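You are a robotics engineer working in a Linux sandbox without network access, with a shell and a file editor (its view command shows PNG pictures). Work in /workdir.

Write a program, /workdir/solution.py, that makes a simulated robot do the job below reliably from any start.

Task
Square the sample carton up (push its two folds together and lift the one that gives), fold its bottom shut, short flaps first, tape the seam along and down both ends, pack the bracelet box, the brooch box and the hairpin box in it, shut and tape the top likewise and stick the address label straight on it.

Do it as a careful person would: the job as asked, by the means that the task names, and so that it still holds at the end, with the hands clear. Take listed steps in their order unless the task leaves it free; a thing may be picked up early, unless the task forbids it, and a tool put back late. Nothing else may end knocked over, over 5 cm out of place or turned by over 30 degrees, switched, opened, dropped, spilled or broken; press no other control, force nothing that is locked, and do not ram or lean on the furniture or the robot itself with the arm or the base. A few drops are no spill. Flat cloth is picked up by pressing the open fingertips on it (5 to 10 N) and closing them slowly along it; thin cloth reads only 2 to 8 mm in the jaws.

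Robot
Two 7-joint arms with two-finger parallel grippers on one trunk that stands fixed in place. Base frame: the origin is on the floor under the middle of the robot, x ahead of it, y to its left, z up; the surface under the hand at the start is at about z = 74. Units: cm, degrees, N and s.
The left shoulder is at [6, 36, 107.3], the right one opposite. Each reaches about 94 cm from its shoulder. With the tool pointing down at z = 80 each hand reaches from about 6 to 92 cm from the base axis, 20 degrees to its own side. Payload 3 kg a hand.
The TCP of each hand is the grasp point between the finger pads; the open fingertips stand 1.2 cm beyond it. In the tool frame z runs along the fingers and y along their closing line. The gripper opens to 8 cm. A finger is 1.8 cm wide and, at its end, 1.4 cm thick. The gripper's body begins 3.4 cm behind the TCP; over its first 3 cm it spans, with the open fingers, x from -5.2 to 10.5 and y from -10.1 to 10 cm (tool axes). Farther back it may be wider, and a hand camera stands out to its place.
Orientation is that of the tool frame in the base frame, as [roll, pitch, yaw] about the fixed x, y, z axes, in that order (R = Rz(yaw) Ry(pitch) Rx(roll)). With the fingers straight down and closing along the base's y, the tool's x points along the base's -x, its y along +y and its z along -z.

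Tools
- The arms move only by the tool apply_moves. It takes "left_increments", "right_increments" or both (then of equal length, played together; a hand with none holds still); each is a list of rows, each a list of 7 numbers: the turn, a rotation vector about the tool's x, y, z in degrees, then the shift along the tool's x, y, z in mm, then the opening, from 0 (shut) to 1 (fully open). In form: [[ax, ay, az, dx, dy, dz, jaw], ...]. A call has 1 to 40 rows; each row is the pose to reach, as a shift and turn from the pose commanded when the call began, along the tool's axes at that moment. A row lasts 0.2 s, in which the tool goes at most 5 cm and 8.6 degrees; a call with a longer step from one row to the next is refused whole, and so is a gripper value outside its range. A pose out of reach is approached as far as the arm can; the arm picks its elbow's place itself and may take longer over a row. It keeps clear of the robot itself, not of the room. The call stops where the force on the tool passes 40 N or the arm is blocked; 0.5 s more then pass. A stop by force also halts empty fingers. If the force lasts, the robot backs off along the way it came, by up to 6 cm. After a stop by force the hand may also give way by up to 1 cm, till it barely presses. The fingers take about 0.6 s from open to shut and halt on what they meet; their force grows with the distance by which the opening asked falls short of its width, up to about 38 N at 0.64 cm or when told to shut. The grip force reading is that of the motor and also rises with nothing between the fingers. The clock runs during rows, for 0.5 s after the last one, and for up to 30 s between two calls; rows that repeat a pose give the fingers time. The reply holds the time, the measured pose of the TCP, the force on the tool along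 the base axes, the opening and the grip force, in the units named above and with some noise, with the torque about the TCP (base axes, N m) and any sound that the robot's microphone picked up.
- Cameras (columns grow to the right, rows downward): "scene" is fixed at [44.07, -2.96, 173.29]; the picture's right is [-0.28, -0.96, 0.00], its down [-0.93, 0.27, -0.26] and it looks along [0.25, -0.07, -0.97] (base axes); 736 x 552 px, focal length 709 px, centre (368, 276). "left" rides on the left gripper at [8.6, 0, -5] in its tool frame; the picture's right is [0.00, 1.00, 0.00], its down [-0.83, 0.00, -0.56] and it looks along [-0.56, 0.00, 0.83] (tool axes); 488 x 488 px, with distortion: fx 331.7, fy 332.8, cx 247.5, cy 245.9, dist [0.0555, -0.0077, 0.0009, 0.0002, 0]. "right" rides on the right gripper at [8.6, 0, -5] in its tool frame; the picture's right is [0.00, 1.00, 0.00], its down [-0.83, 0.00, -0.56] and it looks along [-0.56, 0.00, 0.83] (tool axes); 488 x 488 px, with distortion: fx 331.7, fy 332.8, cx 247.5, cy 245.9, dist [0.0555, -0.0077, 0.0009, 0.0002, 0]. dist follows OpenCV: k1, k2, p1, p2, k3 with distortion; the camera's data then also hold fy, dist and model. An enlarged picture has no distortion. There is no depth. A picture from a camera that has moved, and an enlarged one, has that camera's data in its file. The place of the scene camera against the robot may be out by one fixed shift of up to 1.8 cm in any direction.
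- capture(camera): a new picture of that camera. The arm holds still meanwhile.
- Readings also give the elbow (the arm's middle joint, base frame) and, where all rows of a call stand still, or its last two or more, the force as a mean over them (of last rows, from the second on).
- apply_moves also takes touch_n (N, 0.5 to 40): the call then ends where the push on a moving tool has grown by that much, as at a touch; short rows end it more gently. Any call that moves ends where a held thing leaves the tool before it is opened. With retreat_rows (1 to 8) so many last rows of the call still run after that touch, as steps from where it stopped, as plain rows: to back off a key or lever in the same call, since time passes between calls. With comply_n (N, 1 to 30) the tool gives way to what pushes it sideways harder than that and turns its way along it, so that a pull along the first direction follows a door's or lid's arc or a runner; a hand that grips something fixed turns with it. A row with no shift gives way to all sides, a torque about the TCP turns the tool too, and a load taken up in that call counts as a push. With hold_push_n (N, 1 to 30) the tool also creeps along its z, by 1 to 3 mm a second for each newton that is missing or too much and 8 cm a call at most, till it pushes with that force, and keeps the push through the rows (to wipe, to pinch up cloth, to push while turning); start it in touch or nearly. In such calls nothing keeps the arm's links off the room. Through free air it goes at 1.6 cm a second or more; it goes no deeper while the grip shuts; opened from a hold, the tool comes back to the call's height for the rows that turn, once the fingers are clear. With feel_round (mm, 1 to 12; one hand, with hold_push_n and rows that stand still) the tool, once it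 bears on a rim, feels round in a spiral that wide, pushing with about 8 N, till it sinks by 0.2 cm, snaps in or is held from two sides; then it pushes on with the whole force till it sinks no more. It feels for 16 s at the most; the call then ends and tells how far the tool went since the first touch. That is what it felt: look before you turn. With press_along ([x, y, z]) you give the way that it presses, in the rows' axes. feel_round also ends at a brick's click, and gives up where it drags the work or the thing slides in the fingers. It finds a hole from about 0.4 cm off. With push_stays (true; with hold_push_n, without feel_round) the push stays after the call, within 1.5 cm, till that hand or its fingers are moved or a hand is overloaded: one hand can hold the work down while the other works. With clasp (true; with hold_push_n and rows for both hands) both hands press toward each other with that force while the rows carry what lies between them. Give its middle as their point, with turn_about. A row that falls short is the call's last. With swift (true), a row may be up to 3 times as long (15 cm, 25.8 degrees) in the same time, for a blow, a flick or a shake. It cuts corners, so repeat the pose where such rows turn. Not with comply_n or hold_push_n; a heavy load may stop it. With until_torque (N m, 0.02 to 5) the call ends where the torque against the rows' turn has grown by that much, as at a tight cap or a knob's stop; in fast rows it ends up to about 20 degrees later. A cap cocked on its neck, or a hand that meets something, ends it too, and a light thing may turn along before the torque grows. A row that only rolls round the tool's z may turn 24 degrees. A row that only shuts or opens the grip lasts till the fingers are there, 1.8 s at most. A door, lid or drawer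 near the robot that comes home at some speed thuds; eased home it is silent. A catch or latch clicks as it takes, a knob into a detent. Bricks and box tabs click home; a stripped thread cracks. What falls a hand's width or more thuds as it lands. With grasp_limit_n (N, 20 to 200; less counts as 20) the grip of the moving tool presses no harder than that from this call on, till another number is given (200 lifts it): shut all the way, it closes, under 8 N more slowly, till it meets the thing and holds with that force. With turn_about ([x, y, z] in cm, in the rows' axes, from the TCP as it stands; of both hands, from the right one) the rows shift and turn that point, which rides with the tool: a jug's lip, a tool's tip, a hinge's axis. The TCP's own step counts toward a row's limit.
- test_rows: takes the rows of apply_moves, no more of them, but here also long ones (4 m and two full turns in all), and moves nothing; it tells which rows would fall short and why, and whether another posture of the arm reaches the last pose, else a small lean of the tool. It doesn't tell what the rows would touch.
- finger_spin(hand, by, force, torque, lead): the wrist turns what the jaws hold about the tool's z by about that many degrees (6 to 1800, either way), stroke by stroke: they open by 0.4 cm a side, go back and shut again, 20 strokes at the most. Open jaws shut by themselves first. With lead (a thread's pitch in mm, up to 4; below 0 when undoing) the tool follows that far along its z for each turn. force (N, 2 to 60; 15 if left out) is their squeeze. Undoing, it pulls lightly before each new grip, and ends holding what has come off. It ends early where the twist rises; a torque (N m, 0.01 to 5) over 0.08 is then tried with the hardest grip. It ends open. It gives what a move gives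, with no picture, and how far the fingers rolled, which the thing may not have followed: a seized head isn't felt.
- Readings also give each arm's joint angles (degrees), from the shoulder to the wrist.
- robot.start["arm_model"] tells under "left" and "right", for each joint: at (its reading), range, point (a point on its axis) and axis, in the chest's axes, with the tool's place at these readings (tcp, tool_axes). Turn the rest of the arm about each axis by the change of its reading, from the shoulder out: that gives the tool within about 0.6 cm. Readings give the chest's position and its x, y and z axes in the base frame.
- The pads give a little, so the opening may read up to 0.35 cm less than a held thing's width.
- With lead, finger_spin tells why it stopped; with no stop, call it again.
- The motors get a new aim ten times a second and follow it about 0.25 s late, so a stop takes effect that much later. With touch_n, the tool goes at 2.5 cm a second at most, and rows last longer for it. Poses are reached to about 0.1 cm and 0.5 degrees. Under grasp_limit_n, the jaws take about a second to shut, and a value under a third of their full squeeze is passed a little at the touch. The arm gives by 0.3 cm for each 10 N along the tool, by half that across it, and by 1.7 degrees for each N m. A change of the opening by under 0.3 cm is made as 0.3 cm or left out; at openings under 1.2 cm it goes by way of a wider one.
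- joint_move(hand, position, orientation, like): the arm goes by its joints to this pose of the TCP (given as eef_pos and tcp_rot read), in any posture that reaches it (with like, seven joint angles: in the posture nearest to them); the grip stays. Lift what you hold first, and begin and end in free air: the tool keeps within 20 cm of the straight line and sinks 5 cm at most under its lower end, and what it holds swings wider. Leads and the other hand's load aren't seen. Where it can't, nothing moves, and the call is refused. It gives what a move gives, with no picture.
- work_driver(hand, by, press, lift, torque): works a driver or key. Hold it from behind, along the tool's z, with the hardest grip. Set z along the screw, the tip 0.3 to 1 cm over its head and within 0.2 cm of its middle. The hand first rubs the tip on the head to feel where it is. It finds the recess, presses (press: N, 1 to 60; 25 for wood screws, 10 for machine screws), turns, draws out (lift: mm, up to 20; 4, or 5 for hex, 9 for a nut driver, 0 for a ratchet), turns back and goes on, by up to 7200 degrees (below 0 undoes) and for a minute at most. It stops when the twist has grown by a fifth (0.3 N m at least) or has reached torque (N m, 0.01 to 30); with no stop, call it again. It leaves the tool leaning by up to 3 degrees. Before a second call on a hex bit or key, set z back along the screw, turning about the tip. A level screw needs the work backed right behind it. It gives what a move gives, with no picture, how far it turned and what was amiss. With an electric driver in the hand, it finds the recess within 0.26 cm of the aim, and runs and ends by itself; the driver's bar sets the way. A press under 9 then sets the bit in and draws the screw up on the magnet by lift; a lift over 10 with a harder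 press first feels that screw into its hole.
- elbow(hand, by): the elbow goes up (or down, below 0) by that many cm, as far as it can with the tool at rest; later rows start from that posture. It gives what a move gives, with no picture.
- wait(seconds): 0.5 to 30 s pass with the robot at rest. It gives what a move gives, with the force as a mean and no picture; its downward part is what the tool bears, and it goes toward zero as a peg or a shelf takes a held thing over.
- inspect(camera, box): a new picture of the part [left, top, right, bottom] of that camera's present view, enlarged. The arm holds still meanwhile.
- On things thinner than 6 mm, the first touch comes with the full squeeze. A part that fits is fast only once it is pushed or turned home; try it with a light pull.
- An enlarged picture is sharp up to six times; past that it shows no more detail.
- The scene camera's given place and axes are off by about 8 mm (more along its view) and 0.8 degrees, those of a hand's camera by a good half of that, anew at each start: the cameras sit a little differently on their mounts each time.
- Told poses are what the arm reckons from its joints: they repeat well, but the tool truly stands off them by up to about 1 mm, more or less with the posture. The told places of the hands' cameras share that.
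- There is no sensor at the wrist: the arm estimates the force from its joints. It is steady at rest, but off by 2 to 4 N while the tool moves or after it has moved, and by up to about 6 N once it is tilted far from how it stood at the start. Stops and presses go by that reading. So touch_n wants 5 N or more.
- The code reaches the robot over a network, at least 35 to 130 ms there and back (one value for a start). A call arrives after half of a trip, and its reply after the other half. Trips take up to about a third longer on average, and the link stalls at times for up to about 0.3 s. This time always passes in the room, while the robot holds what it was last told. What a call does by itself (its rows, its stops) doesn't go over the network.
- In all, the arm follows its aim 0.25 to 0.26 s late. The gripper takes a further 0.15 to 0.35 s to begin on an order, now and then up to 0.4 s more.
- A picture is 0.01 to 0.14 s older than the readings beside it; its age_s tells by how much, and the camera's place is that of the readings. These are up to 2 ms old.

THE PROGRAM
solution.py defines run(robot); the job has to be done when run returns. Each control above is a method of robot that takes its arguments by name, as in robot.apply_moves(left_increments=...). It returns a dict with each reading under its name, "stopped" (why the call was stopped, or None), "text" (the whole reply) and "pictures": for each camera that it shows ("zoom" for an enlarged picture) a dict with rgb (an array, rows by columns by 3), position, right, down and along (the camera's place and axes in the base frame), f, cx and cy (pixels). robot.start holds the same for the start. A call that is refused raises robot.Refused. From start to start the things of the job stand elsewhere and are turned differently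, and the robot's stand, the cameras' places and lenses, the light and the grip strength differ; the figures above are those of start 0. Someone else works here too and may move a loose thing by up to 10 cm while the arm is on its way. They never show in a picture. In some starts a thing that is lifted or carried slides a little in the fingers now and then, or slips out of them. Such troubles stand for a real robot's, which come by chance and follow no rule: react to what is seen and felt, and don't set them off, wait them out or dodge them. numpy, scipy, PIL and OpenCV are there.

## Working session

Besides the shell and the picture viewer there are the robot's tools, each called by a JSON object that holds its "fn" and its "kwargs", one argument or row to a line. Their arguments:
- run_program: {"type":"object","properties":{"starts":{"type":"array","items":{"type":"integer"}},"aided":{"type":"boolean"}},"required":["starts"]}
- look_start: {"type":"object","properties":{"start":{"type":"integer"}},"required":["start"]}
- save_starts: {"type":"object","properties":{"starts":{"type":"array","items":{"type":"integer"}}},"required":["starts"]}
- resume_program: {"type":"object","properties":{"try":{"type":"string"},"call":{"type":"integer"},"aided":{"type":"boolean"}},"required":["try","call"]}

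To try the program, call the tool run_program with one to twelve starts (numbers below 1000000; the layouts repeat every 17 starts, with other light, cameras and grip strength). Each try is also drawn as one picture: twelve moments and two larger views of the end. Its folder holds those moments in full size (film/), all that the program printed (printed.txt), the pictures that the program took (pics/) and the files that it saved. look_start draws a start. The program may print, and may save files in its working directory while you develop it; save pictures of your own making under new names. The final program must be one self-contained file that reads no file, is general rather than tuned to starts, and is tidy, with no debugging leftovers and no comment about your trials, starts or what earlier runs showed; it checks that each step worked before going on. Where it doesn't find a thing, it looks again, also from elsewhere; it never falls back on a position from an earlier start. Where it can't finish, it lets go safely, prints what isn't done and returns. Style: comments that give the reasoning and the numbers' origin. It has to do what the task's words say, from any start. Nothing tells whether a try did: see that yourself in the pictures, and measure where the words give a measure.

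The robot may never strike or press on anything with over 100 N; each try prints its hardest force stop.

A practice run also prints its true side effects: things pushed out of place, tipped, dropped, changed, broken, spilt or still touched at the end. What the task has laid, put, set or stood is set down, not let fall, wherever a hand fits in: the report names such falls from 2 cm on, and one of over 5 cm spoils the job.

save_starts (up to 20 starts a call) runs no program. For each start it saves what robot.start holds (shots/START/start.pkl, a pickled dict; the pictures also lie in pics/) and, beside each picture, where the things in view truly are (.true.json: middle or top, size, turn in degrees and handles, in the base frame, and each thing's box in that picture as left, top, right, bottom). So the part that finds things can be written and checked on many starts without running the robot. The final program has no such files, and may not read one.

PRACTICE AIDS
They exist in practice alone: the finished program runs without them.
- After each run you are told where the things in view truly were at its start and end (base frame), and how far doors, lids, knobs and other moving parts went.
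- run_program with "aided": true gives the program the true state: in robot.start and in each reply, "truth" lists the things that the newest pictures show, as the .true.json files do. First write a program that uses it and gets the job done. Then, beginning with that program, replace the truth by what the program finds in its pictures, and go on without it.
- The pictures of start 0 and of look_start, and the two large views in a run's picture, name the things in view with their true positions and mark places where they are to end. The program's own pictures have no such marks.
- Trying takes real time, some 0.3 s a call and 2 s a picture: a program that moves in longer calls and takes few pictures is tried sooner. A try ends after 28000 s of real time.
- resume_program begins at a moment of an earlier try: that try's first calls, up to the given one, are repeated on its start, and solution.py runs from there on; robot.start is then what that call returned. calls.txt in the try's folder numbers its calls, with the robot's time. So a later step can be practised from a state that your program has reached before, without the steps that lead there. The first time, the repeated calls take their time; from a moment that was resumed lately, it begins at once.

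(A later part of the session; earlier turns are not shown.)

```bash
cd /workdir; cat src/c_eyes.py
```

```text
# ---------------------------------------------------------------- pictures

@dataclass
class Camera:
    """What is learnt about a hand's camera: its mount's error, in its own axes, and the table's tint as it sees it."""
    mount: Pose = field(default_factory=lambda: lying_at((0, 0, 0), 0))
    wood: np.ndarray = field(default_factory=lambda: vec(0.17, -0.3))


class View:
    """An undistorted picture from a hand's camera, with the camera's calibrated pose."""

    def __init__(self, picture, hand, tool_pose, camera):
        self.hand, self.tool, self.camera = hand, tool_pose, camera
        self.focal, self.centre = vec(picture['f'], picture.get('fy', picture['f'])), vec(picture['cx'], picture['cy'])
        K = np.array([[self.focal[0], 0, self.centre[0]], [0, self.focal[1], self.centre[1]], [0, 0, 1]])
        self.size = picture['rgb'].shape[1::-1]
        maps = cv2.initUndistortRectifyMap(K, vec(*picture.get('dist', [0] * 5)), None, K, self.size, cv2.CV_32FC1)
        self.rgb = cv2.remap(picture['rgb'], *maps, cv2.INTER_CUBIC, borderMode=cv2.BORDER_REPLICATE).astype(np.float32)
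        axes = Rotation.from_matrix(np.column_stack([picture[axis] for axis in ('right', 'down', 'along')]))
        self.told = Pose(vec(*picture['position']), axes.as_matrix())
        # Pixels that show the room, and not the picture's rim or the hand's own fingers.
        usable = cv2.remap(np.ones(self.size[::-1], np.uint8), *maps, cv2.INTER_NEAREST)
        self.filled = cv2.erode(usable, np.ones((5, 5)), borderValue=0).astype(np.float32)
        for side in (-1, 1):
            finger = [(x, side * (tool_pose.gap / 2 + y), z) for x in (-1.1, 1.1)
                      for y, z in ((-0.1, 1.3), (1.6, 1.3), (0, -4.5), (3.4, -4.5))]
            cv2.fillConvexPoly(usable, cv2.convexHull(self.project(tool_pose.place(finger)).astype(np.int32)), 0)
        self.usable = cv2.erode(usable, np.ones((9, 9)), borderValue=0).astype(np.float32)
        red, green, blue = np.log(self.rgb + 8).transpose(2, 0, 1)
        self.shades = np.dstack([(red + green + blue) / 3, red - green, blue - green])
        self.cue_maps = {}

    @property
    def pose(self):
        return self.told @ self.camera.mount

    def of_fingers(self):
        """The same picture with the fingers in it, from the camera's told place in the tool's axes."""
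        view = copy.copy(self)
        view.told, view.camera, view.usable, view.cue_maps = self.tool.inverse() @ self.told, Camera(), self.filled, {}
        return view

    def colours(self):
        """For each pixel, the nearest colour of the palette."""
        tint = cv2.GaussianBlur(self.shades, (0, 0), 1)[..., 1:] - self.camera.wood
        return np.argmin([((tint - colour) ** 2) @ (1, 0.4) for colour in PALETTE.values()], axis=0)

    def shows(self, colour):
        shown = self.colours == list(PALETTE).index(colour)
        if colour == 'white':       # the grey floor has the same tint, but is darker than the table
            shown &= self.shades[..., 0] > np.median(self.shades[..., 0])
        return shown.astype(np.float32)

    def cues(self, blur, colour):
        """For each pixel its edge, as a vector at twice the angle of the edge's normal, and the share of a colour.

        Twice the angle makes an edge count the same whichever side is the darker. The vector is nearly
        1 long on the crest of any clear edge, so that no single strong edge outweighs the rest.
        """
        if (blur, colour) not in self.cue_maps:
            smooth = cv2.GaussianBlur(self.shades, (0, 0), blur) * np.float32([1, 2, 1.3])
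            dx, dy = (cv2.Sobel(smooth, -1, *way) * (blur / 8) for way in ((1, 0), (0, 1)))
            edge = np.dstack([(dx * dx - dy * dy).sum(axis=2), 2 * (dx * dy).sum(axis=2)])
            strength = np.sqrt(np.linalg.norm(edge, axis=2)) + 1e-6
            crest = cv2.dilate(strength, np.ones((2 * round(1.5 * blur) + 1,) * 2))
            cues = np.dstack([edge / (strength * (crest + 0.04))[..., None], cv2.GaussianBlur(self.shows(colour), (0, 0), blur)])
            self.cue_maps[blur, colour] = cues * self.usable[..., None]
        return self.cue_maps[blur, colour]

    def project(self, points):
        pose = self.pose
        local = (points - pose.p) @ pose.R
        return local[..., :2] / np.maximum(local[..., 2:], 0.5) * self.focal + self.centre

    def on_plane(self, pixels, z):
        """Where these pixels' rays meet the level plane at height z."""
        pose, flat = self.pose, (np.asarray(pixels) - self.centre) / self.focal
        rays = np.concatenate([flat, np.ones_like(flat[..., :1])], axis=-1) @ pose.R.T
        return pose.p + rays * (z - pose.p[2]) / np.minimum(rays[..., 2:], -1e-3)

    @staticmethod
    def read(image, pixels):
        """An image's values at pixels given in an array of rows by columns."""
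        return cv2.remap(image, np.clip(pixels, -9, 9999).astype(np.float32), None, cv2.INTER_LINEAR)

    def sees(self, pixels):
        return self.read(self.usable, pixels) > 0.5


class Plan:
    """A level grid over the table, onto which views are laid."""

    def __init__(self, z, step, low=(15, -110), high=(115, 60)):
        x, y = np.meshgrid(np.arange(low[0], high[0], step), np.arange(low[1], high[1], step), indexing='ij')
        self.points, self.step = np.dstack([x, y, np.full_like(x, z)]), step

    def lay(self, view, image, farthest=75):
        """The image on this grid, and where the view covers it."""
        pixels = view.project(self.points)
        near = np.linalg.norm(self.points - view.pose.p, axis=2) < farthest
        return view.read(image, pixels), view.sees(pixels) & near


class Overlay:
    """A shape laid over views. It scores how well the shape would fit them with slightly other parameters."""

    def __init__(self, views, shape_of, values, blur):
        def points_of(shape):
            return np.vstack([np.mean(shape.strokes(), axis=0), shape.spots])
        self.values, shape = values, shape_of(values)
        points, (starts, ends) = points_of(shape), shape.strokes()
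        # The points at the present values, then how they move with each parameter.
        motion = np.array([points] + [(points_of(shape_of(values + step)) - points) / 0.1 for step in 0.1 * np.eye(len(values))])
        self.layers, self.length = [], 1e-6
        for view in views:
            pose = view.pose
            seen = view.sees(view.project(points)[None])[0] & ~shape.hides(points, pose.p)
            if seen.sum() < 5:
                continue
            du, dv = (view.project(ends) - view.project(starts)).T
            length = np.hypot(du, dv) + 1e-9
            weights = np.zeros((len(points), 3))
            weights[:len(starts), :2] = np.column_stack([dv * dv - du * du, -2 * du * dv]) / length[:, None]
            self.length += length[seen[:len(starts)]].sum()
            weights[len(starts):, 2] = 0.5 * length[seen[:len(starts)]].sum() / max(len(shape.spots), 1)
            local = motion[:, seen] @ pose.R
            local[0] -= pose.p @ pose.R
            pixels = max(1.0, round(blur * view.focal[0] / np.median(local[0, :, 2])))
            self.layers.append((view, view.cues(pixels, shape.colour), local.astype(np.float32), weights[seen].astype(np.float32)))

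    def scores(self, trials):
        """For each trial: the length in pixels that lies on the pictures' edges, and the like for the colour."""
        offsets = np.column_stack([np.ones(len(trials)), trials - self.values]).astype(np.float32)
        total = np.zeros((len(trials), 3))
        for view, cues, local, weights in self.layers:
            at = np.tensordot(offsets, local, 1)
            pixels = at[..., :2] / np.maximum(at[..., 2:], 0.5) * np.float32(view.focal) + np.float32(view.centre)
            total += np.einsum('tpc,pc->tc', view.read(cues, pixels), weights)
        return np.column_stack([total[:, 0] + total[:, 1], total[:, 2]])


@dataclass
class Fit:
    values: np.ndarray
    score: float
    edges: float        # the share of the shape's visible edges that the pictures bear out
    colour: float       # the share of its spots that have its colour


def fit(views, shape_of, starts, spread, keep=4):
    """The parameters, within `spread` of one of the starts, at which a shape fits the views best.

    Trials strewn over blurred pictures give a few candidates; each is then narrowed down on ever sharper ones.
    """
    random, spread = np.random.default_rng(0), np.asarray(spread, float)
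    candidates = []
    for start in starts:
        overlay = Overlay(views, shape_of, np.asarray(start, float), 0.6)
        # Things are mostly where they were expected, so half of the trials stay near the start.
        reach = np.repeat([1, 0.25], 3000 // max(2, len(starts)))[:, None] * spread
        trials = start + reach * random.uniform(-1, 1, reach.shape)
        candidates += zip(overlay.scores(trials).sum(axis=1), trials)
    candidates, fits = [values for _, values in sorted(candidates, key=lambda c: -c[0])], []
    while candidates and len(fits) < keep:
        values = candidates[0]
        candidates = [other for other in candidates[:200] if np.abs((other - values) / spread).max() > 0.3]
        for blur in (0.6, 0.25, 0.08):
            overlay = Overlay(views, shape_of, values, blur)
            # A step moves the shape's points by about as much as the pictures are blurred.
            lever = np.max([np.linalg.norm(local[1:], axis=2).max(axis=1) for *_, local, _ in overlay.layers] or [1], axis=0)
            scatter = np.diag(np.minimum((blur + 0.1) / (lever + 1e-6), spread / 2) ** 2) * 2
            for _ in range(7):
                trials = random.multivariate_normal(values, scatter, 120)
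                best = trials[np.argsort(-overlay.scores(trials).sum(axis=1))[:15]]
                scatter = 0.4 * scatter + 0.6 * (best - values).T @ (best - values) / len(best)
                values = best.mean(axis=0)
        overlay = Overlay(views, shape_of, values, 0.08)
        edges, colour = overlay.scores(values[None])[0]
        fits.append(Fit(values, edges + colour - 0.15 * overlay.length, edges / overlay.length, 2 * colour / overlay.length))
    return max(fits, key=lambda f: f.score)


class Eyes:
    def __init__(self, arms):
        self.arms = arms
        self.cameras = {hand: Camera() for hand in HANDS}
        self.table_edges = None

    def look(self, *hands):
        return [View(self.arms.call('capture', camera=hand)['pictures'][hand], hand, self.arms.pose(hand), self.cameras[hand])
                for hand in hands]

    # ------------------------------------------------------------ calibration

    def learn_wood(self, views):
        """The commonest tint before the robot is that of the bare table."""
        plan = Plan(TABLE, 2, (42, -75), (78, 18))
        for hand, camera in self.cameras.items():
            laid = [plan.lay(view, cv2.blur(view.shades, (15, 15))) for view in views if view.hand == hand]
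            tints = np.vstack([shades[seen][:, 1:] for shades, seen in laid])
            alike = (np.abs(tints[:, None] - tints) < (0.015, 0.04)).all(axis=2)
            camera.wood = tints[alike[alike.sum(axis=1).argmax()]].mean(axis=0)

    def grain_matches(self, views, reach):
        """Pairs of pixels in two views that show the same spot of the table's grain."""
        plan, half = Plan(TABLE, 0.15), 16
        far = half + round(reach / plan.step)
        laid = []
        for view in views:
            shades, seen = plan.lay(view, view.shades, 60)
            grain = cv2.GaussianBlur(shades[..., 0], (0, 0), 0.8) - cv2.GaussianBlur(shades[..., 0], (0, 0), 5)
            # Only bare wood is at the table's height. The flat carton is redder by 0.09 or more.
            bare = (np.abs(cv2.blur(shades, (12, 12))[..., 1:] - view.camera.wood) < (0.05, 0.15)).all(axis=2)
            laid.append((view, grain, cv2.erode((seen & bare).astype(np.uint8), np.ones((2 * half + 5,) * 2))))
        matches = []
        for (one, grain, seen), (two, other, also) in itertools.combinations(laid, 2):
            pairs = []
            for i, j in np.argwhere((seen & also)[far:-far:16, far:-far:16]) * 16 + far:
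                likeness = cv2.matchTemplate(other[i - far:i + far + 1, j - far:j + far + 1],
                                             grain[i - half:i + half + 1, j - half:j + half + 1], cv2.TM_CCOEFF_NORMED)
                _, best, _, (col, row) = cv2.minMaxLoc(likeness)
                if best > 0.7 and 0 < min(row, col) and max(row, col) < len(likeness) - 1:
                    peak = [at + (c - a) / (2 * (2 * b - a - c) + 1e-9) for at, (a, b, c) in (
                        (row, likeness[row - 1:row + 2, col]), (col, likeness[row, col - 1:col + 2]))]
                    pairs.append((plan.points[i, j], plan.points[i, j] + vec(*peak, far - half) * plan.step
                                  - (far - half) * plan.step))
            if pairs:
                here, there = np.swapaxes(pairs, 0, 1)
                matches.append((one, one.project(here), two, two.project(there)))
        return matches

    def calibrate(self, views):
        """Correct each camera's mount: the fingers show how it is shifted, the table's grain how it is turned."""
        tcp = {}        # in the camera's axes: where the TCP should be, and where the picture has it
        for hand in HANDS:
            own = [view.of_fingers() for view in views if view.hand == hand]
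            shift = self.accept(f'the {hand} fingers', fit(own, lambda p: FINGERS.at(lying_at(p, 0)), [0 * X], (1.3, 1, 1.5)), 0.25)
            tcp[hand] = own[0].told.inverse().place([0 * X, shift])

        def misfit(turns):
            for hand, turn in zip(HANDS, turns.reshape(2, 3)):
                R = Rotation.from_rotvec(turn, degrees=True).as_matrix()
                self.cameras[hand].mount = Pose(tcp[hand][0] - R @ tcp[hand][1], R)
            gaps = [(one.on_plane(here, TABLE) - two.on_plane(there, TABLE))[:, :2] for one, here, two, there in matches]
            return np.concatenate(gaps + [0.05 * turns.reshape(3, 2)]).ravel()
        turns, matches = np.zeros(6), []
        misfit(turns)
        self.learn_wood(views)
        # A degree on either mount adds up to 2 cm on the table.
        for reach, scale in ((2.1, 0.3), (0.8, 0.06)):
            matches = self.grain_matches(views, reach)
            turns = least_squares(misfit, turns, loss='cauchy', f_scale=scale).x
            gaps = np.linalg.norm(misfit(turns).reshape(-1, 2), axis=1)
        if (gaps < 0.25).sum() < 60:
            raise Snag('the cameras could not be calibrated on the table')

    # ------------------------------------------------------------ finding things

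    @staticmethod
    def shares(views, colour, z):
        """A plan at height z and, on it, the share of the views that show this colour."""
        plan = Plan(z, 0.5, (20, -100), (108, 55))
        shown, seen = np.swapaxes([plan.lay(view, view.shows(colour), 90) for view in views], 0, 1)
        return plan, (shown * seen).sum(axis=0) / np.maximum(seen.sum(axis=0), min(2, len(views)))

    def find_table(self, views):
        """The table is the largest area of wood, with the carton on it."""
        (plan, wood), (_, card) = (self.shares(views, colour, TABLE) for colour in ('wood', 'card'))
        parts, _ = ndimage.label(ndimage.binary_opening(ndimage.gaussian_filter(wood + card, 1) > 0.6, iterations=4))
        top = parts == np.bincount(parts[parts > 0]).argmax()
        self.table_edges = ConvexHull(plan.points[top][:, :2]).equations

    def margin(self, points):
        """How far each point is from the nearest edge of the table; below 0 beyond it."""
        return -(points[..., :2] @ self.table_edges[:, :2].T + self.table_edges[:, 2]).max(axis=-1)

    def accept(self, what, found, edges, colour=-1.0):
        if found.edges < edges or found.colour < colour:
            raise Snag(f'{what} is not to be seen')
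        return found.values

    def locate(self, what, views, shape, z, guess=None, mark=0 * X, period=360, least=(0.3, 0.25)):
        """The pose of a shape that lies level at height z. The search starts from patches of its colour.

        `mark` is the middle of the largest such patch in the shape's axes. Where a thing really lies, it has
        about 1.5 times the `least` shares of edges and colour; elsewhere the edges come to 0.1.
        """
        plan, share = self.shares(views, shape.colour, z + shape.spots[0, 2])
        density = ndimage.gaussian_filter(share, 5) - ndimage.gaussian_filter(share, 16)    # no wide areas
        density *= np.where(self.margin(plan.points) > -6, 1, 0.2)      # the room has all colours
        starts = []
        if guess:
            starts.append((*guess.place(mark)[:2], guess.heading))
            density *= np.linalg.norm(plan.points[..., :2] - starts[0][:2], axis=2) < 18
        for _ in range(1 if guess else 4):
            seed = plan.points.reshape(-1, 3)[density.argmax()]
            density *= np.linalg.norm(plan.points - seed, axis=2) > 12
            starts += [(*seed[:2], heading) for heading in range(0, period, 30)]

        def pose_of(values):
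            return lying_at((*values[:2], z), values[2]) @ lying_at(-level(mark), 0)
        pose = pose_of(self.accept(what, fit(views, lambda values: shape.at(pose_of(values)), starts, (4, 4, 18)), *least))
        return lying_at(pose.p, guess.heading + wrap(pose.heading - guess.heading, period)) if guess else pose

    def box(self, name, views, guess=None, floor=TABLE):
        return self.locate(f'the {name} box', views, box_shape(name), floor + BOXES[name][2] / 2, guess, period=180)

    def gun(self, views, guess=None):
        return self.locate('the tape gun', views, GUN, TABLE + GUN_MIDDLE, guess, ROLL, least=(0.4, 0.4))

    def label(self, views, guess=None):
        return self.locate('the label', views, FED_LABEL, TABLE + FEEDER[2], guess, least=(0.35, 0.3))

    def stuck_label(self, views, guess):
        return self.locate('the label on the carton', views, BARE_LABEL, guess.p[2], guess, period=180)

    def lying_carton(self, views, skew):
        k = Carton(0 * X, 0, skew=skew)
        pose = self.locate('the carton', views, k.shape().at(lying_at(-TABLE * Z, 0)), TABLE, mark=7.5 * X, least=(0.2, 0.05))
        return replace(k, c=level(pose.p), heading=pose.heading)

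    def carton(self, views, guess, loose=()):
        """Measure the carton's place, and then each loose angle together with the place."""
        k = guess
        for name in (None, *loose):
            def carton_of(values):
                moved = replace(k, c=vec(*values[:2], 0), heading=values[2])
                return moved if not name else replace(moved, skew=values[3]) if name == 'skew' else moved.folded(**{name: values[3]})
            place = (*k.c[:2], k.heading)
            if name:
                angle, slack = (k.skew, 2) if name == 'skew' else (k.flaps[name], 0.3)
                starts = [(*place, max(2, angle + off) if name == 'skew' else angle + off) for off in (-30, -15, 0, 15, 30)]
                found = fit(views, lambda values: carton_of(values).shape(), starts, (slack, slack, 2 * slack, 9))
            else:
                found = fit(views, lambda values: carton_of(values).shape(), [place], (11, 11, 15))
            k = carton_of(found.values)
        # Many of the carton's edges are flat joints that hardly show: a true fit comes to 0.25 to 0.45.
        self.accept('the carton', found, 0.17)
        return k

    @staticmethod
    def support(views, shape):
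        """The share of a shape's edges that the views bear out."""
        overlay = Overlay(views, lambda values: shape, np.zeros(1), 0.08)
        return overlay.scores(np.zeros((1, 1)))[0, 0] / overlay.length

    @staticmethod
    def tape_gaps(views, k):
        """Where tape is lacking, judged in each hand's view of its own half of the carton.

        Tape is less blue than the card beside it by 0.3 in the shade and by 1.1 on the top.
        """
        gaps = []
        for view in views:
            out = -k.inward(view.hand)
            top = k.c + (k.rim + CARD / 2) * Z
            for part, line in (('on the seam', [top + s * out for s in (1, 5, 9)]),
                               (f'on the {view.hand} end', [top + 11.36 * out - z * Z for z in (1.5, 2.5, 3.5)])):
                middle, beside = (np.median(view.read(view.shades, view.project(
                    np.array(line)[:, None] + across[:, None] * direction(k.heading + k.skew)))[..., 2], axis=1)
                    for across in (np.linspace(-1.5, 1.5, 9), np.r_[-6:-3.5:5j, 3.5:6:5j]))
                if (middle - beside).max() > -0.17:
                    gaps.append(part)
        return gaps

    def held_gun(self, views):
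        """The hand's pose in the axes of the gun that it holds. The jaws leave it free only in their plane."""
        return Pose(vec(3.47, 0, 0.05), tool(X, 27, X))
```

```bash
cd /workdir; sed -n 1,400p src/d_job.py
```

```text
# ---------------------------------------------------------------- the job

class Job:
    """The steps. Each looks before it touches and checks what it has done."""

    # With the seam at this heading the right hand can draw the gun along it while the left holds the flaps.
    SEAM = -60

    def __init__(self, robot):
        self.arms = Arms(robot)
        self.eyes = Eyes(self.arms)
        self.troubles = Snag, robot.Refused
        self.carton = self.gun = self.gun_home = self.label = None
        self.next_carton = None     # what the step in hand is about to make of the carton
        self.boxes = {}             # those on the table
        self.packed = []
        self.creased, self.taped = set(), set()     # the carton's stages in which that has been done
        self.labelled = False
        self.put_down = None        # how to be rid of what a hand holds
        self.flat_place = self.work_place = None

    # ------------------------------------------------------------ looking round

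    def look_round(self, setbacks):
        """Three views from each hand; after each setback from somewhat different places."""
        arms, views = self.arms, []
        shift, turn = ((0, 0), (4, 25), (-4, -20))[setbacks % 3]
        arms.rise(110, *HANDS)
        for x, y, z, yaw, lean in ((50, 36, 114, 0, 16), (60, 46, 110, 90, 0), (66, 30, 108, 155, 0)):
            # Mirrored about y = -19, the middle of the things' usual spread.
            arms.hop({hand: Pose(vec(x + shift, -19 + side * y, z), tool(X, lean, -direction(-side * (yaw + turn))), OPEN)
                      for hand, side in (('right', -1), ('left', 1))}, z)
            views += self.eyes.look(*HANDS)
        return views

    def take_stock(self, setbacks):
        """Find all the things afresh."""
        eyes, views = self.eyes, self.look_round(setbacks)
        if eyes.table_edges is None:
            eyes.calibrate(views)
            eyes.find_table(views)
        self.gun = eyes.gun(views)
        self.label = eyes.label(views)
        self.find_carton(views)
        self.boxes = {name: eyes.box(name, views) for name in BOXES if name not in self.packed}
        # The flat carton and the right hand beside it need 25.5 cm from the gun; farther right than
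        # y = -26 the left hand would not reach. The standing carton keeps 8 cm to the left of that.
        y = max(self.gun.place(GUN.strokes()[0])[:, 1].max() + 25.5, -26)
        self.flat_place, self.work_place = vec(57, y, 0), vec(55, np.clip(y + 8, -15, -10), 0)

    def find_carton(self, views):
        """Of the states that the carton may be in, take the one that fits best."""
        eyes, found = self.eyes, []
        searches = [functools.partial(eyes.carton, views, k, () if k.stage in self.taped else k.loose)
                    for k in (self.carton, self.next_carton) if k]
        if not self.taped:
            searches += [functools.partial(eyes.lying_carton, views, skew) for skew in (2, 20)[:1 + len(searches)]]
        for search in searches:
            with contextlib.suppress(Snag):
                found.append(search())
        if not found:
            raise Snag('the carton is not to be seen')
        self.carton, self.next_carton = max(found, key=lambda k: eyes.support(views, k.shape())), None

    def view_carton(self, *loose, hands=HANDS, apart=13):
        """Look at the carton from beyond its ends and measure its place and the angles named as loose."""
        k = self.carton
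        z = max(104, k.height + 16)
        goals = {'right': Pose(k.c + apart * k.a + z * Z, upright(k.a), OPEN),
                 'left': Pose(k.c - apart * k.a + z * Z, upright(-k.a), OPEN)}
        self.arms.hop({hand: goal for hand, goal in goals.items() if hand in hands}, z)
        views = self.eyes.look(*hands)
        self.carton, self.next_carton = self.eyes.carton(views, k, loose), None
        return views

    # ------------------------------------------------------------ gift boxes

    def feeder_block(self):
        """The feeder with the label's overhang."""
        return (self.label @ Pose(vec(1.3, 0, -FEEDER[2] / 2), np.eye(3)), FEEDER + 2.6 * X)

    def open_carton_block(self, c, heading):
        """The upright carton with its long flaps spread."""
        return (lying_at(c + (TABLE + 8.7) * Z, heading), vec(LONG + 1, WIDE + 2 * FLAP + 1, 17.4))

    def work_blocks(self):
        """The room near the table that the carton, the hands and the gun will sweep."""
        blocks = [patch(self.work_place, self.SEAM, 24, 32), patch(self.work_place, self.SEAM, 50, 8)]
        if self.carton.stage == 'lying':
            blocks += [patch(pose.p, pose.heading, 37, 24.6) for pose in self.drag_way()]
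            blocks += [patch(self.flat_place, -90, 48, 24.6), patch(self.flat_place, -90, 61, 4)]    # hands, camera
        return blocks

    @staticmethod
    def box_outline(name, box):
        return box.place(spots(0 * X, *BOXES[name][:2], 5))

    def obstacles(self, name):
        """What stands in the way of a hand that takes this box."""
        blocks = [self.feeder_block()] + [(box, BOXES[other]) for other, box in self.boxes.items() if other != name]
        if self.carton.stage == 'upright':
            blocks.append(self.open_carton_block(self.carton.c, self.carton.heading))
        return blocks

    @staticmethod
    def box_grip(name, end, inset, lean, depth):
        """A hand's pose in the box's axes: `inset` from one end, leaning toward the other, tips `depth` below the lid."""
        length, width, height = BOXES[name]
        return Pose(vec(end * (inset - length / 2), 0, height / 2 + TIP - depth), tool(end * X, lean, end * X),
                    min(OPEN, width + 2.4))

    def room_for(self, hand, pose, blocks):
        arms = self.arms
        return min(clearance(arms.outline(hand, pose), blocks), arms.spare_reach(hand, pose),
                   1 + arms.spare_roll(hand, pose) / 15)

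    def packing_grips(self, name):
        """The hand's body is wider than the carton, so the TCP stays 6 cm over its floor.

        The two boxes that go on the floor are held by one end and hang aslant, so that their other end
        reaches down to it. The bracelet box goes on top of them and is held level.
        """
        inset, lean, depth = (4.0, 0, 1.9) if name == 'bracelet' else (1.3, 20, 1.2)
        return [self.box_grip(name, end, inset, lean, depth) for end in (1, -1)]

    def parking_grips(self, name):
        return [self.box_grip(name, end, BOXES[name][0] / 2 + off, lean, 1.9)
                for lean, off in ((0, 0), (15, 0), (0, -2), (0, 2), (25, 0)) for end in (1, -1)]

    def spot_quality(self, name, box, work):
        """Room left, in cm, for a box that waits here until it is packed."""
        outline = self.box_outline(name, box)
        others = self.obstacles(name)
        room = min(clearance(outline, work), self.eyes.margin(outline).min() - 1, clearance(outline, others) - 2)
        if room > -3:
            others.append(self.open_carton_block(self.work_place, self.SEAM))
            room = min(room, max(self.room_for('left', box @ grip, others) for grip in self.packing_grips(name)))
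        return room

    def boxes_in_the_way(self):
        work = self.work_blocks()
        return [name for name, box in self.boxes.items() if self.spot_quality(name, box, work) < 0.5]

    def clear_workplace(self):
        """Move the gift boxes out of the room that the work on the carton needs."""
        work = self.work_blocks()
        for name in sorted(self.boxes_in_the_way(), key=lambda name: -self.boxes[name].p[1]):
            z = TABLE + BOXES[name][2] / 2
            places = [lying_at((x, y, z), heading) for x in range(40, 82, 2) for y in range(0, 44, 2)
                      for heading in (90, 45, 0, -45)]
            # Up to 2 cm of room count; beyond that, spots far out on the left leave most for the next box.
            self.carry_box(name, max(places, key=lambda s: min(self.spot_quality(name, s, work), 2) + 0.02 * s.p[1]))

    def slide(self, hand, way, z):
        """Press the fingertips on something whose top is at about height z and draw it along the table."""
        arms = self.arms
        arms.go(hand, [way[0] + 5 * Z, way[0] + 0.8 * Z])
        if not arms.go(hand, way[0].at_height(z + TIP - 0.8), step=0.12, touch_n=6):
            raise Snag('there is nothing under the fingertips')
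        arms.shift(hand, -0.25 * Z)      # 8 N, at the arm's 0.3 cm per 10 N
        arms.go(hand, [pose.at_height(arms.aim[hand].p[2]) for pose in way[1:]], step=1, turn=2)
        arms.shift(hand, 5 * Z)

    def free_box(self, name, choose):
        """Slide a box by its lid away from what leaves the hand no room to grasp it."""
        box, blocks, top = self.boxes[name], self.obstacles(name), TABLE + BOXES[name][2]
        near = blocks + [(pose + 1 * Z, size) for pose, size in self.carton.shape().blocks]

        def merit(shift):
            outlines = np.vstack([self.box_outline(name, box + t * shift) for t in (0.5, 1)])
            return min(choose(box + shift)[0], 1.5, 2 + 3 * clearance(outlines, near), self.eyes.margin(outlines).min())
        shift = max((d * direction(heading) for d in (4, 7, 10) for heading in range(0, 360, 30)), key=merit)
        hand, pose = max(((hand, Pose(level(box.p) + (top + TIP) * Z, tool(direction(yaw), lean, direction(yaw)), 0.6))
                          for hand in HANDS for lean in (0, 15) for yaw in range(0, 360, 20)),
                         key=lambda option: min(2, *(self.room_for(option[0], option[1] + d, blocks) for d in (0, shift))))
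        self.arms.hop({hand: pose + 8 * Z}, max(102, self.carton.height + 14))
        self.slide(hand, [pose, pose + shift], top)
        self.boxes[name] = box + shift

    def take_box(self, name, choose):
        """Look at a box from above, grasp it as `choose` says (room to spare, hand, grip) and lift it a little."""
        arms = self.arms
        for attempt in range(5):
            if choose(self.boxes[name])[0] < 0.4 and attempt < 2:
                self.free_box(name, choose)
            _, hand, grip = choose(self.boxes[name])
            pose = self.boxes[name] @ grip
            high = max(102, self.carton.height + 14)
            if np.linalg.norm(level(arms.aim[hand].p - pose.p)) > 12 or angle_between(arms.aim[hand].R, pose.R) > 30:
                if np.linalg.norm(level(arms.aim[OTHER[hand]].p - pose.p)) < 30:
                    arms.park(OTHER[hand])
                arms.hop({hand: pose.at_height(high)}, high)
            arms.go(hand, pose + 11 * Z, settle=2)
            was, self.boxes[name] = self.boxes[name], self.eyes.box(name, self.eyes.look(hand), self.boxes[name])
            if np.linalg.norm(self.boxes[name].p - was.p) > 1 or angle_between(self.boxes[name].R, was.R) > 10:
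                continue
            pose = self.boxes[name] @ grip
            arms.go(hand, pose + 3.5 * Z)
            if not arms.go(hand, pose, step=0.4, touch_n=8):
                arms.grip(hand, 0, grasp_limit_n=20)
                if abs(arms.width(hand) - BOXES[name][1]) < 0.6:
                    self.put_down = functools.partial(self.set_box, hand, self.boxes[name] @ grip)
                    arms.shift(hand, 5 * Z, step=1)
                    return hand, grip
                arms.grip(hand, grip.gap)
            arms.shift(hand, 11 * Z)
        raise Snag(f'could not grasp the {name} box')

    def set_box(self, hand, pose):
        arms = self.arms
        arms.hop({hand: pose.opened(0) + 3 * Z}, max(97, self.carton.height + 14))
        arms.go(hand, pose.opened(0) + (-0.3 * Z), step=0.25, touch_n=6)
        self.put_down = None
        arms.grip(hand, pose.gap)
        arms.go(hand, pose + 11 * Z, settle=2)

    def carry_box(self, name, spot):
        blocks = self.obstacles(name)
        places = [spot, spot @ lying_at((0, 0, 0), 180)]

        def room_at(hand, grip, box):
            return min(self.room_for(hand, box @ grip, blocks), 1.5)

        def choose(box):
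            options = [(min(room_at(hand, grip, box), max(room_at(hand, grip, s) for s in places)), hand, grip)
                       for hand in HANDS for grip in self.parking_grips(name)]
            return max(options, key=lambda option: option[0])
        hand, grip = self.take_box(name, choose)
        spot = max(places, key=lambda s: room_at(hand, grip, s) - 1e-3 * angle_between(s.R, self.boxes[name].R))
        self.set_box(hand, spot @ grip)
        self.boxes[name] = self.eyes.box(name, self.eyes.look(hand), spot)
        self.arms.park(hand)

    def pack(self):
        """Brooch and hairpin box go side by side on the floor, the bracelet box across them.

        So all stay about 1 cm clear of the short flaps, which swing down past level when they are creased.
        """
        arms = self.arms
        # The TCP's place along a and n, its height, and the camera's heading from a.
        places = {'brooch': (1.9, -2.0, 80.8, 194), 'hairpin': (-2.9, 2.4, 80.8, 10), 'bracelet': (0, 1.25, 81.0, -90)}
        name = next(name for name in places if name not in self.packed)
        along, across, z, turn = places[name]

        def choose(box):
            return max(((self.room_for('left', box @ grip, self.obstacles(name)), 'left', grip)
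                        for grip in self.packing_grips(name)), key=lambda option: option[0])

        def goal():
            k = self.carton
            return Pose(k.c + along * k.a + across * k.n + z * Z, upright(direction(k.heading + turn)))
        self.view_carton(hands=['right'], apart=24)
        self.take_box(name, choose)
        arms.hop({'left': goal().at_height(101)}, 104)
        self.carton = self.eyes.carton(self.eyes.look(*HANDS), self.carton)
        arms.go('left', [goal().at_height(101), goal() + 4 * Z], step=2)
        if arms.go('left', goal(), step=0.4, touch_n=8) and arms.pose('left').p[2] > z + 1.5:
            raise Snag(f'the {name} box does not go into the carton')
        self.put_down = None
        arms.grip('left', BOXES[name][1] + 0.5)
        arms.go('left', goal().at_height(100), settle=2)
        self.check_packed(name, self.eyes.look('left'))

    def check_packed(self, name, views):
        k = self.carton
        plan, share = self.eyes.shares(views, name, TABLE + 5)
        inside = (np.abs((plan.points - k.c) @ np.column_stack([k.a, k.n])) < (LONG / 2, WIDE / 2)).all(axis=2)
        # A lid has 40 square cm; a third of that must show.
        if share[inside].sum() * plan.step ** 2 < 13:
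            raise Snag(f'the {name} box is not in the carton')
        self.packed.append(name)
        self.boxes.pop(name, None)

    # ------------------------------------------------------------ setting the carton up

    def drag_way(self):
        """Poses of the flat carton on a way to its place that passes gun and feeder.

        The leaflet stands somewhere beyond x = 80, so no corner swings out farther than that or than it lies now.
        """
        k = self.carton
        start, change = vec(*k.c[:2], k.heading), vec(*(self.flat_place - k.c)[:2], wrap(-90 - k.heading))
        things = np.vstack([self.gun.place(GUN.strokes()[0]), self.label.place(FED_LABEL.strokes()[0])])
        corners = spots(0 * X, 37, 24.6, 2)

        def way(via):
            shares = np.vstack([np.linspace((0, 0, 0), via, 5), np.linspace(via, (1, 1, 1), 5)[1:]])
            return [lying_at((x, y, 0), heading) for x, y, heading in start + shares * change]

        def merit(via):
            poses = way(via)
            reach = [pose.place(corners)[:, 0].max() for pose in poses]
            room = min(clearance(things, [patch(pose.p, pose.heading, 37, 24.6) for pose in poses]),
                       max(reach[0] + 1, 80) - max(reach), 1.5)
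            return room - 0.1 * np.linalg.norm(np.subtract(via, 0.5))
        return way(max(itertools.product((0, 0.5, 1, 1.2), (0, 0.5, 1), (0, 0.5, 1)), key=merit))

    def drag_flat(self):
        """Slide the flat carton, under two fingertips, to where both hands reach its folds."""
        arms = self.arms
        arms.park('left')
        for attempt in range(7):
            k = self.carton
            arms.hop({'right': Pose(k.c - 6 * X + 104 * Z, upright(-X), OPEN)}, 104)
            k = self.carton = self.eyes.carton(self.eyes.look('right'), k)
            if self.lies_in_place(1.5, 4) or self.boxes_in_the_way():
                return
            # The wrist takes 70 degrees in one go, half of them to either side.
            way = [pose for pose in self.drag_way() if abs(wrap(pose.heading - k.heading)) < 71]
            turn = wrap(way[-1].heading - k.heading)
            touch = Pose(3 * X + (k.height + TIP) * Z, upright(-direction(-turn / 2 - k.heading)))
            self.slide('right', [pose @ touch for pose in way], TABLE + 1.2)
            self.carton = replace(k, c=way[-1].p, heading=way[-1].heading)
        raise Snag('the flat carton does not follow the fingers')

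    def lies_in_place(self, distance, angle):
        return np.linalg.norm(self.carton.c - self.flat_place) < distance and abs(wrap(self.carton.heading + 90)) < angle

    def open_tube(self):
        """Push the two folds together and lift the right one, which gives, until the creases have taken a set."""
        arms = self.arms
        self.view_carton()
        if not self.lies_in_place(2.5, 7):
            return
        k = self.carton
        h, R = k.a, upright(-k.a)
        # The left fingertips reach down to the table; the right ones meet only the upper layer's edge.
        def beside(distance, up=0):
            return {'right': Pose(k.c + distance * h + (76 + up) * Z, R, 4.8),
                    'left': Pose(k.c - distance * h + (75.25 + up) * Z, R, 4.8)}
        arms.hop(beside(21.3, 4), 100)
        arms.move(beside(21.3), step=1)
        if not arms.move(beside(18), step=0.3, touch_n=8):
            raise Snag('the folds are not between the hands')
        fold = level(arms.pose('left').p + arms.pose('right').p) / 2 - 18.5 * h + TABLE * Z

        # A TCP is 0.8 cm from the fold that it touches; 0.8 cm further in, the hands push with 20 N.
        def right(angle, squeeze, up):
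            corner = fold + 22 * h + CARD * Z + 15 * (cosd(angle) * h + sind(angle) * Z)
            return Pose(corner + (0.8 - squeeze + CARD * sind(angle)) * h + up * Z, R)

        def left(angle, squeeze, lean):
            back = CARD * sind(angle) + 0.8 * cosd(lean) + 0.9 * sind(lean) - squeeze
            return Pose(fold - back * h + (0.05 + TIP * cosd(lean) + 0.6 * sind(lean)) * Z, tool(h, lean, -h))
        # The wall's angle, the squeeze, the left hand's lean away from the rising wall, the right TCP over its fold.
        arc = ((2, .8, 0, 1.12), (6, .8, 0, 1.12), (14, .8, 0, 1.1), (22, .4, 0, 1.0), (35, .25, 5, .7),
               (45, .25, 12, .5), (55, .25, 20, .3), (68, .25, 21, .3))
        for part, step in ((arc[:1], 0.3), (arc[1:], 0.6)):
            arms.move({'right': [right(angle, squeeze, up) for angle, squeeze, _, up in part],
                       'left': [left(angle, squeeze, lean) for angle, squeeze, lean, _ in part]},
                      step=step, turn=2, settle=2)
        arms.go('right', [right(angle, -0.3, 1) for angle in (55, 45, 35, 25)] + [right(20, -2, 1)], step=0.7)
        arms.move({'left': arms.aim['left'] + (10 * Z - 2 * h), 'right': arms.aim['right'] + 10 * Z})
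        self.carton = replace(k, c=level(fold) + 18 * h, skew=20)
        self.view_carton('skew')
        if self.carton.skew < 10:
            raise Snag('the carton has not opened')

    def stand_tube(self):
        """Take the upper bottom flap by its edge; the tube then hangs bottom up and is stood on its top flaps."""
        arms, k = self.arms, self.carton
        e = k.n
        # 1 cm right of the tube's middle, so that it hangs level.
        edge = k.c + 1 * k.a - (WALL / 2 + FLAP) * e + (k.height + 0.8) * Z

        def at(inward, z, lean, gap):
            return Pose(level(edge) + inward * e + z * Z, tool(e, lean, -k.a), gap)
        arms.park('right', high=104)
        arms.hop({'left': at(-2, edge[2], 45, OPEN)}, 100)
        arms.go('left', at(3.3, edge[2], 45, OPEN), step=1)
        arms.go('left', [at(3.3, 84, 55, 4), at(3.0, 87, 60, 1.6)], step=1, turn=3)
        arms.grip('left', 0)
        if not 0.05 < arms.width('left') < 0.8:
            raise Snag('the flap is not between the fingers')
        a, n, skew = direction(self.SEAM), direction(self.SEAM + 90), 28
        goal = Pose(self.work_place + WIDE / 2 * n - 6 * a, upright(-a))
        standing = Carton(self.work_place + WIDE / 2 * (n - direction(self.SEAM + skew)), self.SEAM, 'bottom up', skew)
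        self.next_carton, self.put_down = standing, functools.partial(self.lower, 'left')
        arms.go('left', [at(8, 97, 30, None), goal.at_height(101)], step=2, turn=4)
        self.lower('left')
        arms.grip('left', 2)
        arms.shift('left', 7 * Z)
        self.carton = standing
        self.view_carton('skew')

    def lower(self, *hands):
        """Bring the held carton straight down until it stands."""
        arms, self.put_down = self.arms, None
        drop = min(arms.aim[hand].p[2] for hand in hands) - TABLE - 4
        arms.move({hand: arms.aim[hand] + (-drop * Z) for hand in hands}, step=0.3, touch_n=6)

    def push_short_flap(self, hand, k, aside):
        """Fold a bottom short flap in with open jaws, then stay behind its wall as a fence."""
        m = k.inward(hand)
        hinge = k.c - 11 * m + k.rim * Z

        def at(inward, up, lean):
            return Pose(hinge + aside * k.n + inward * m + up * Z, tool(m, lean, -Z), OPEN)
```

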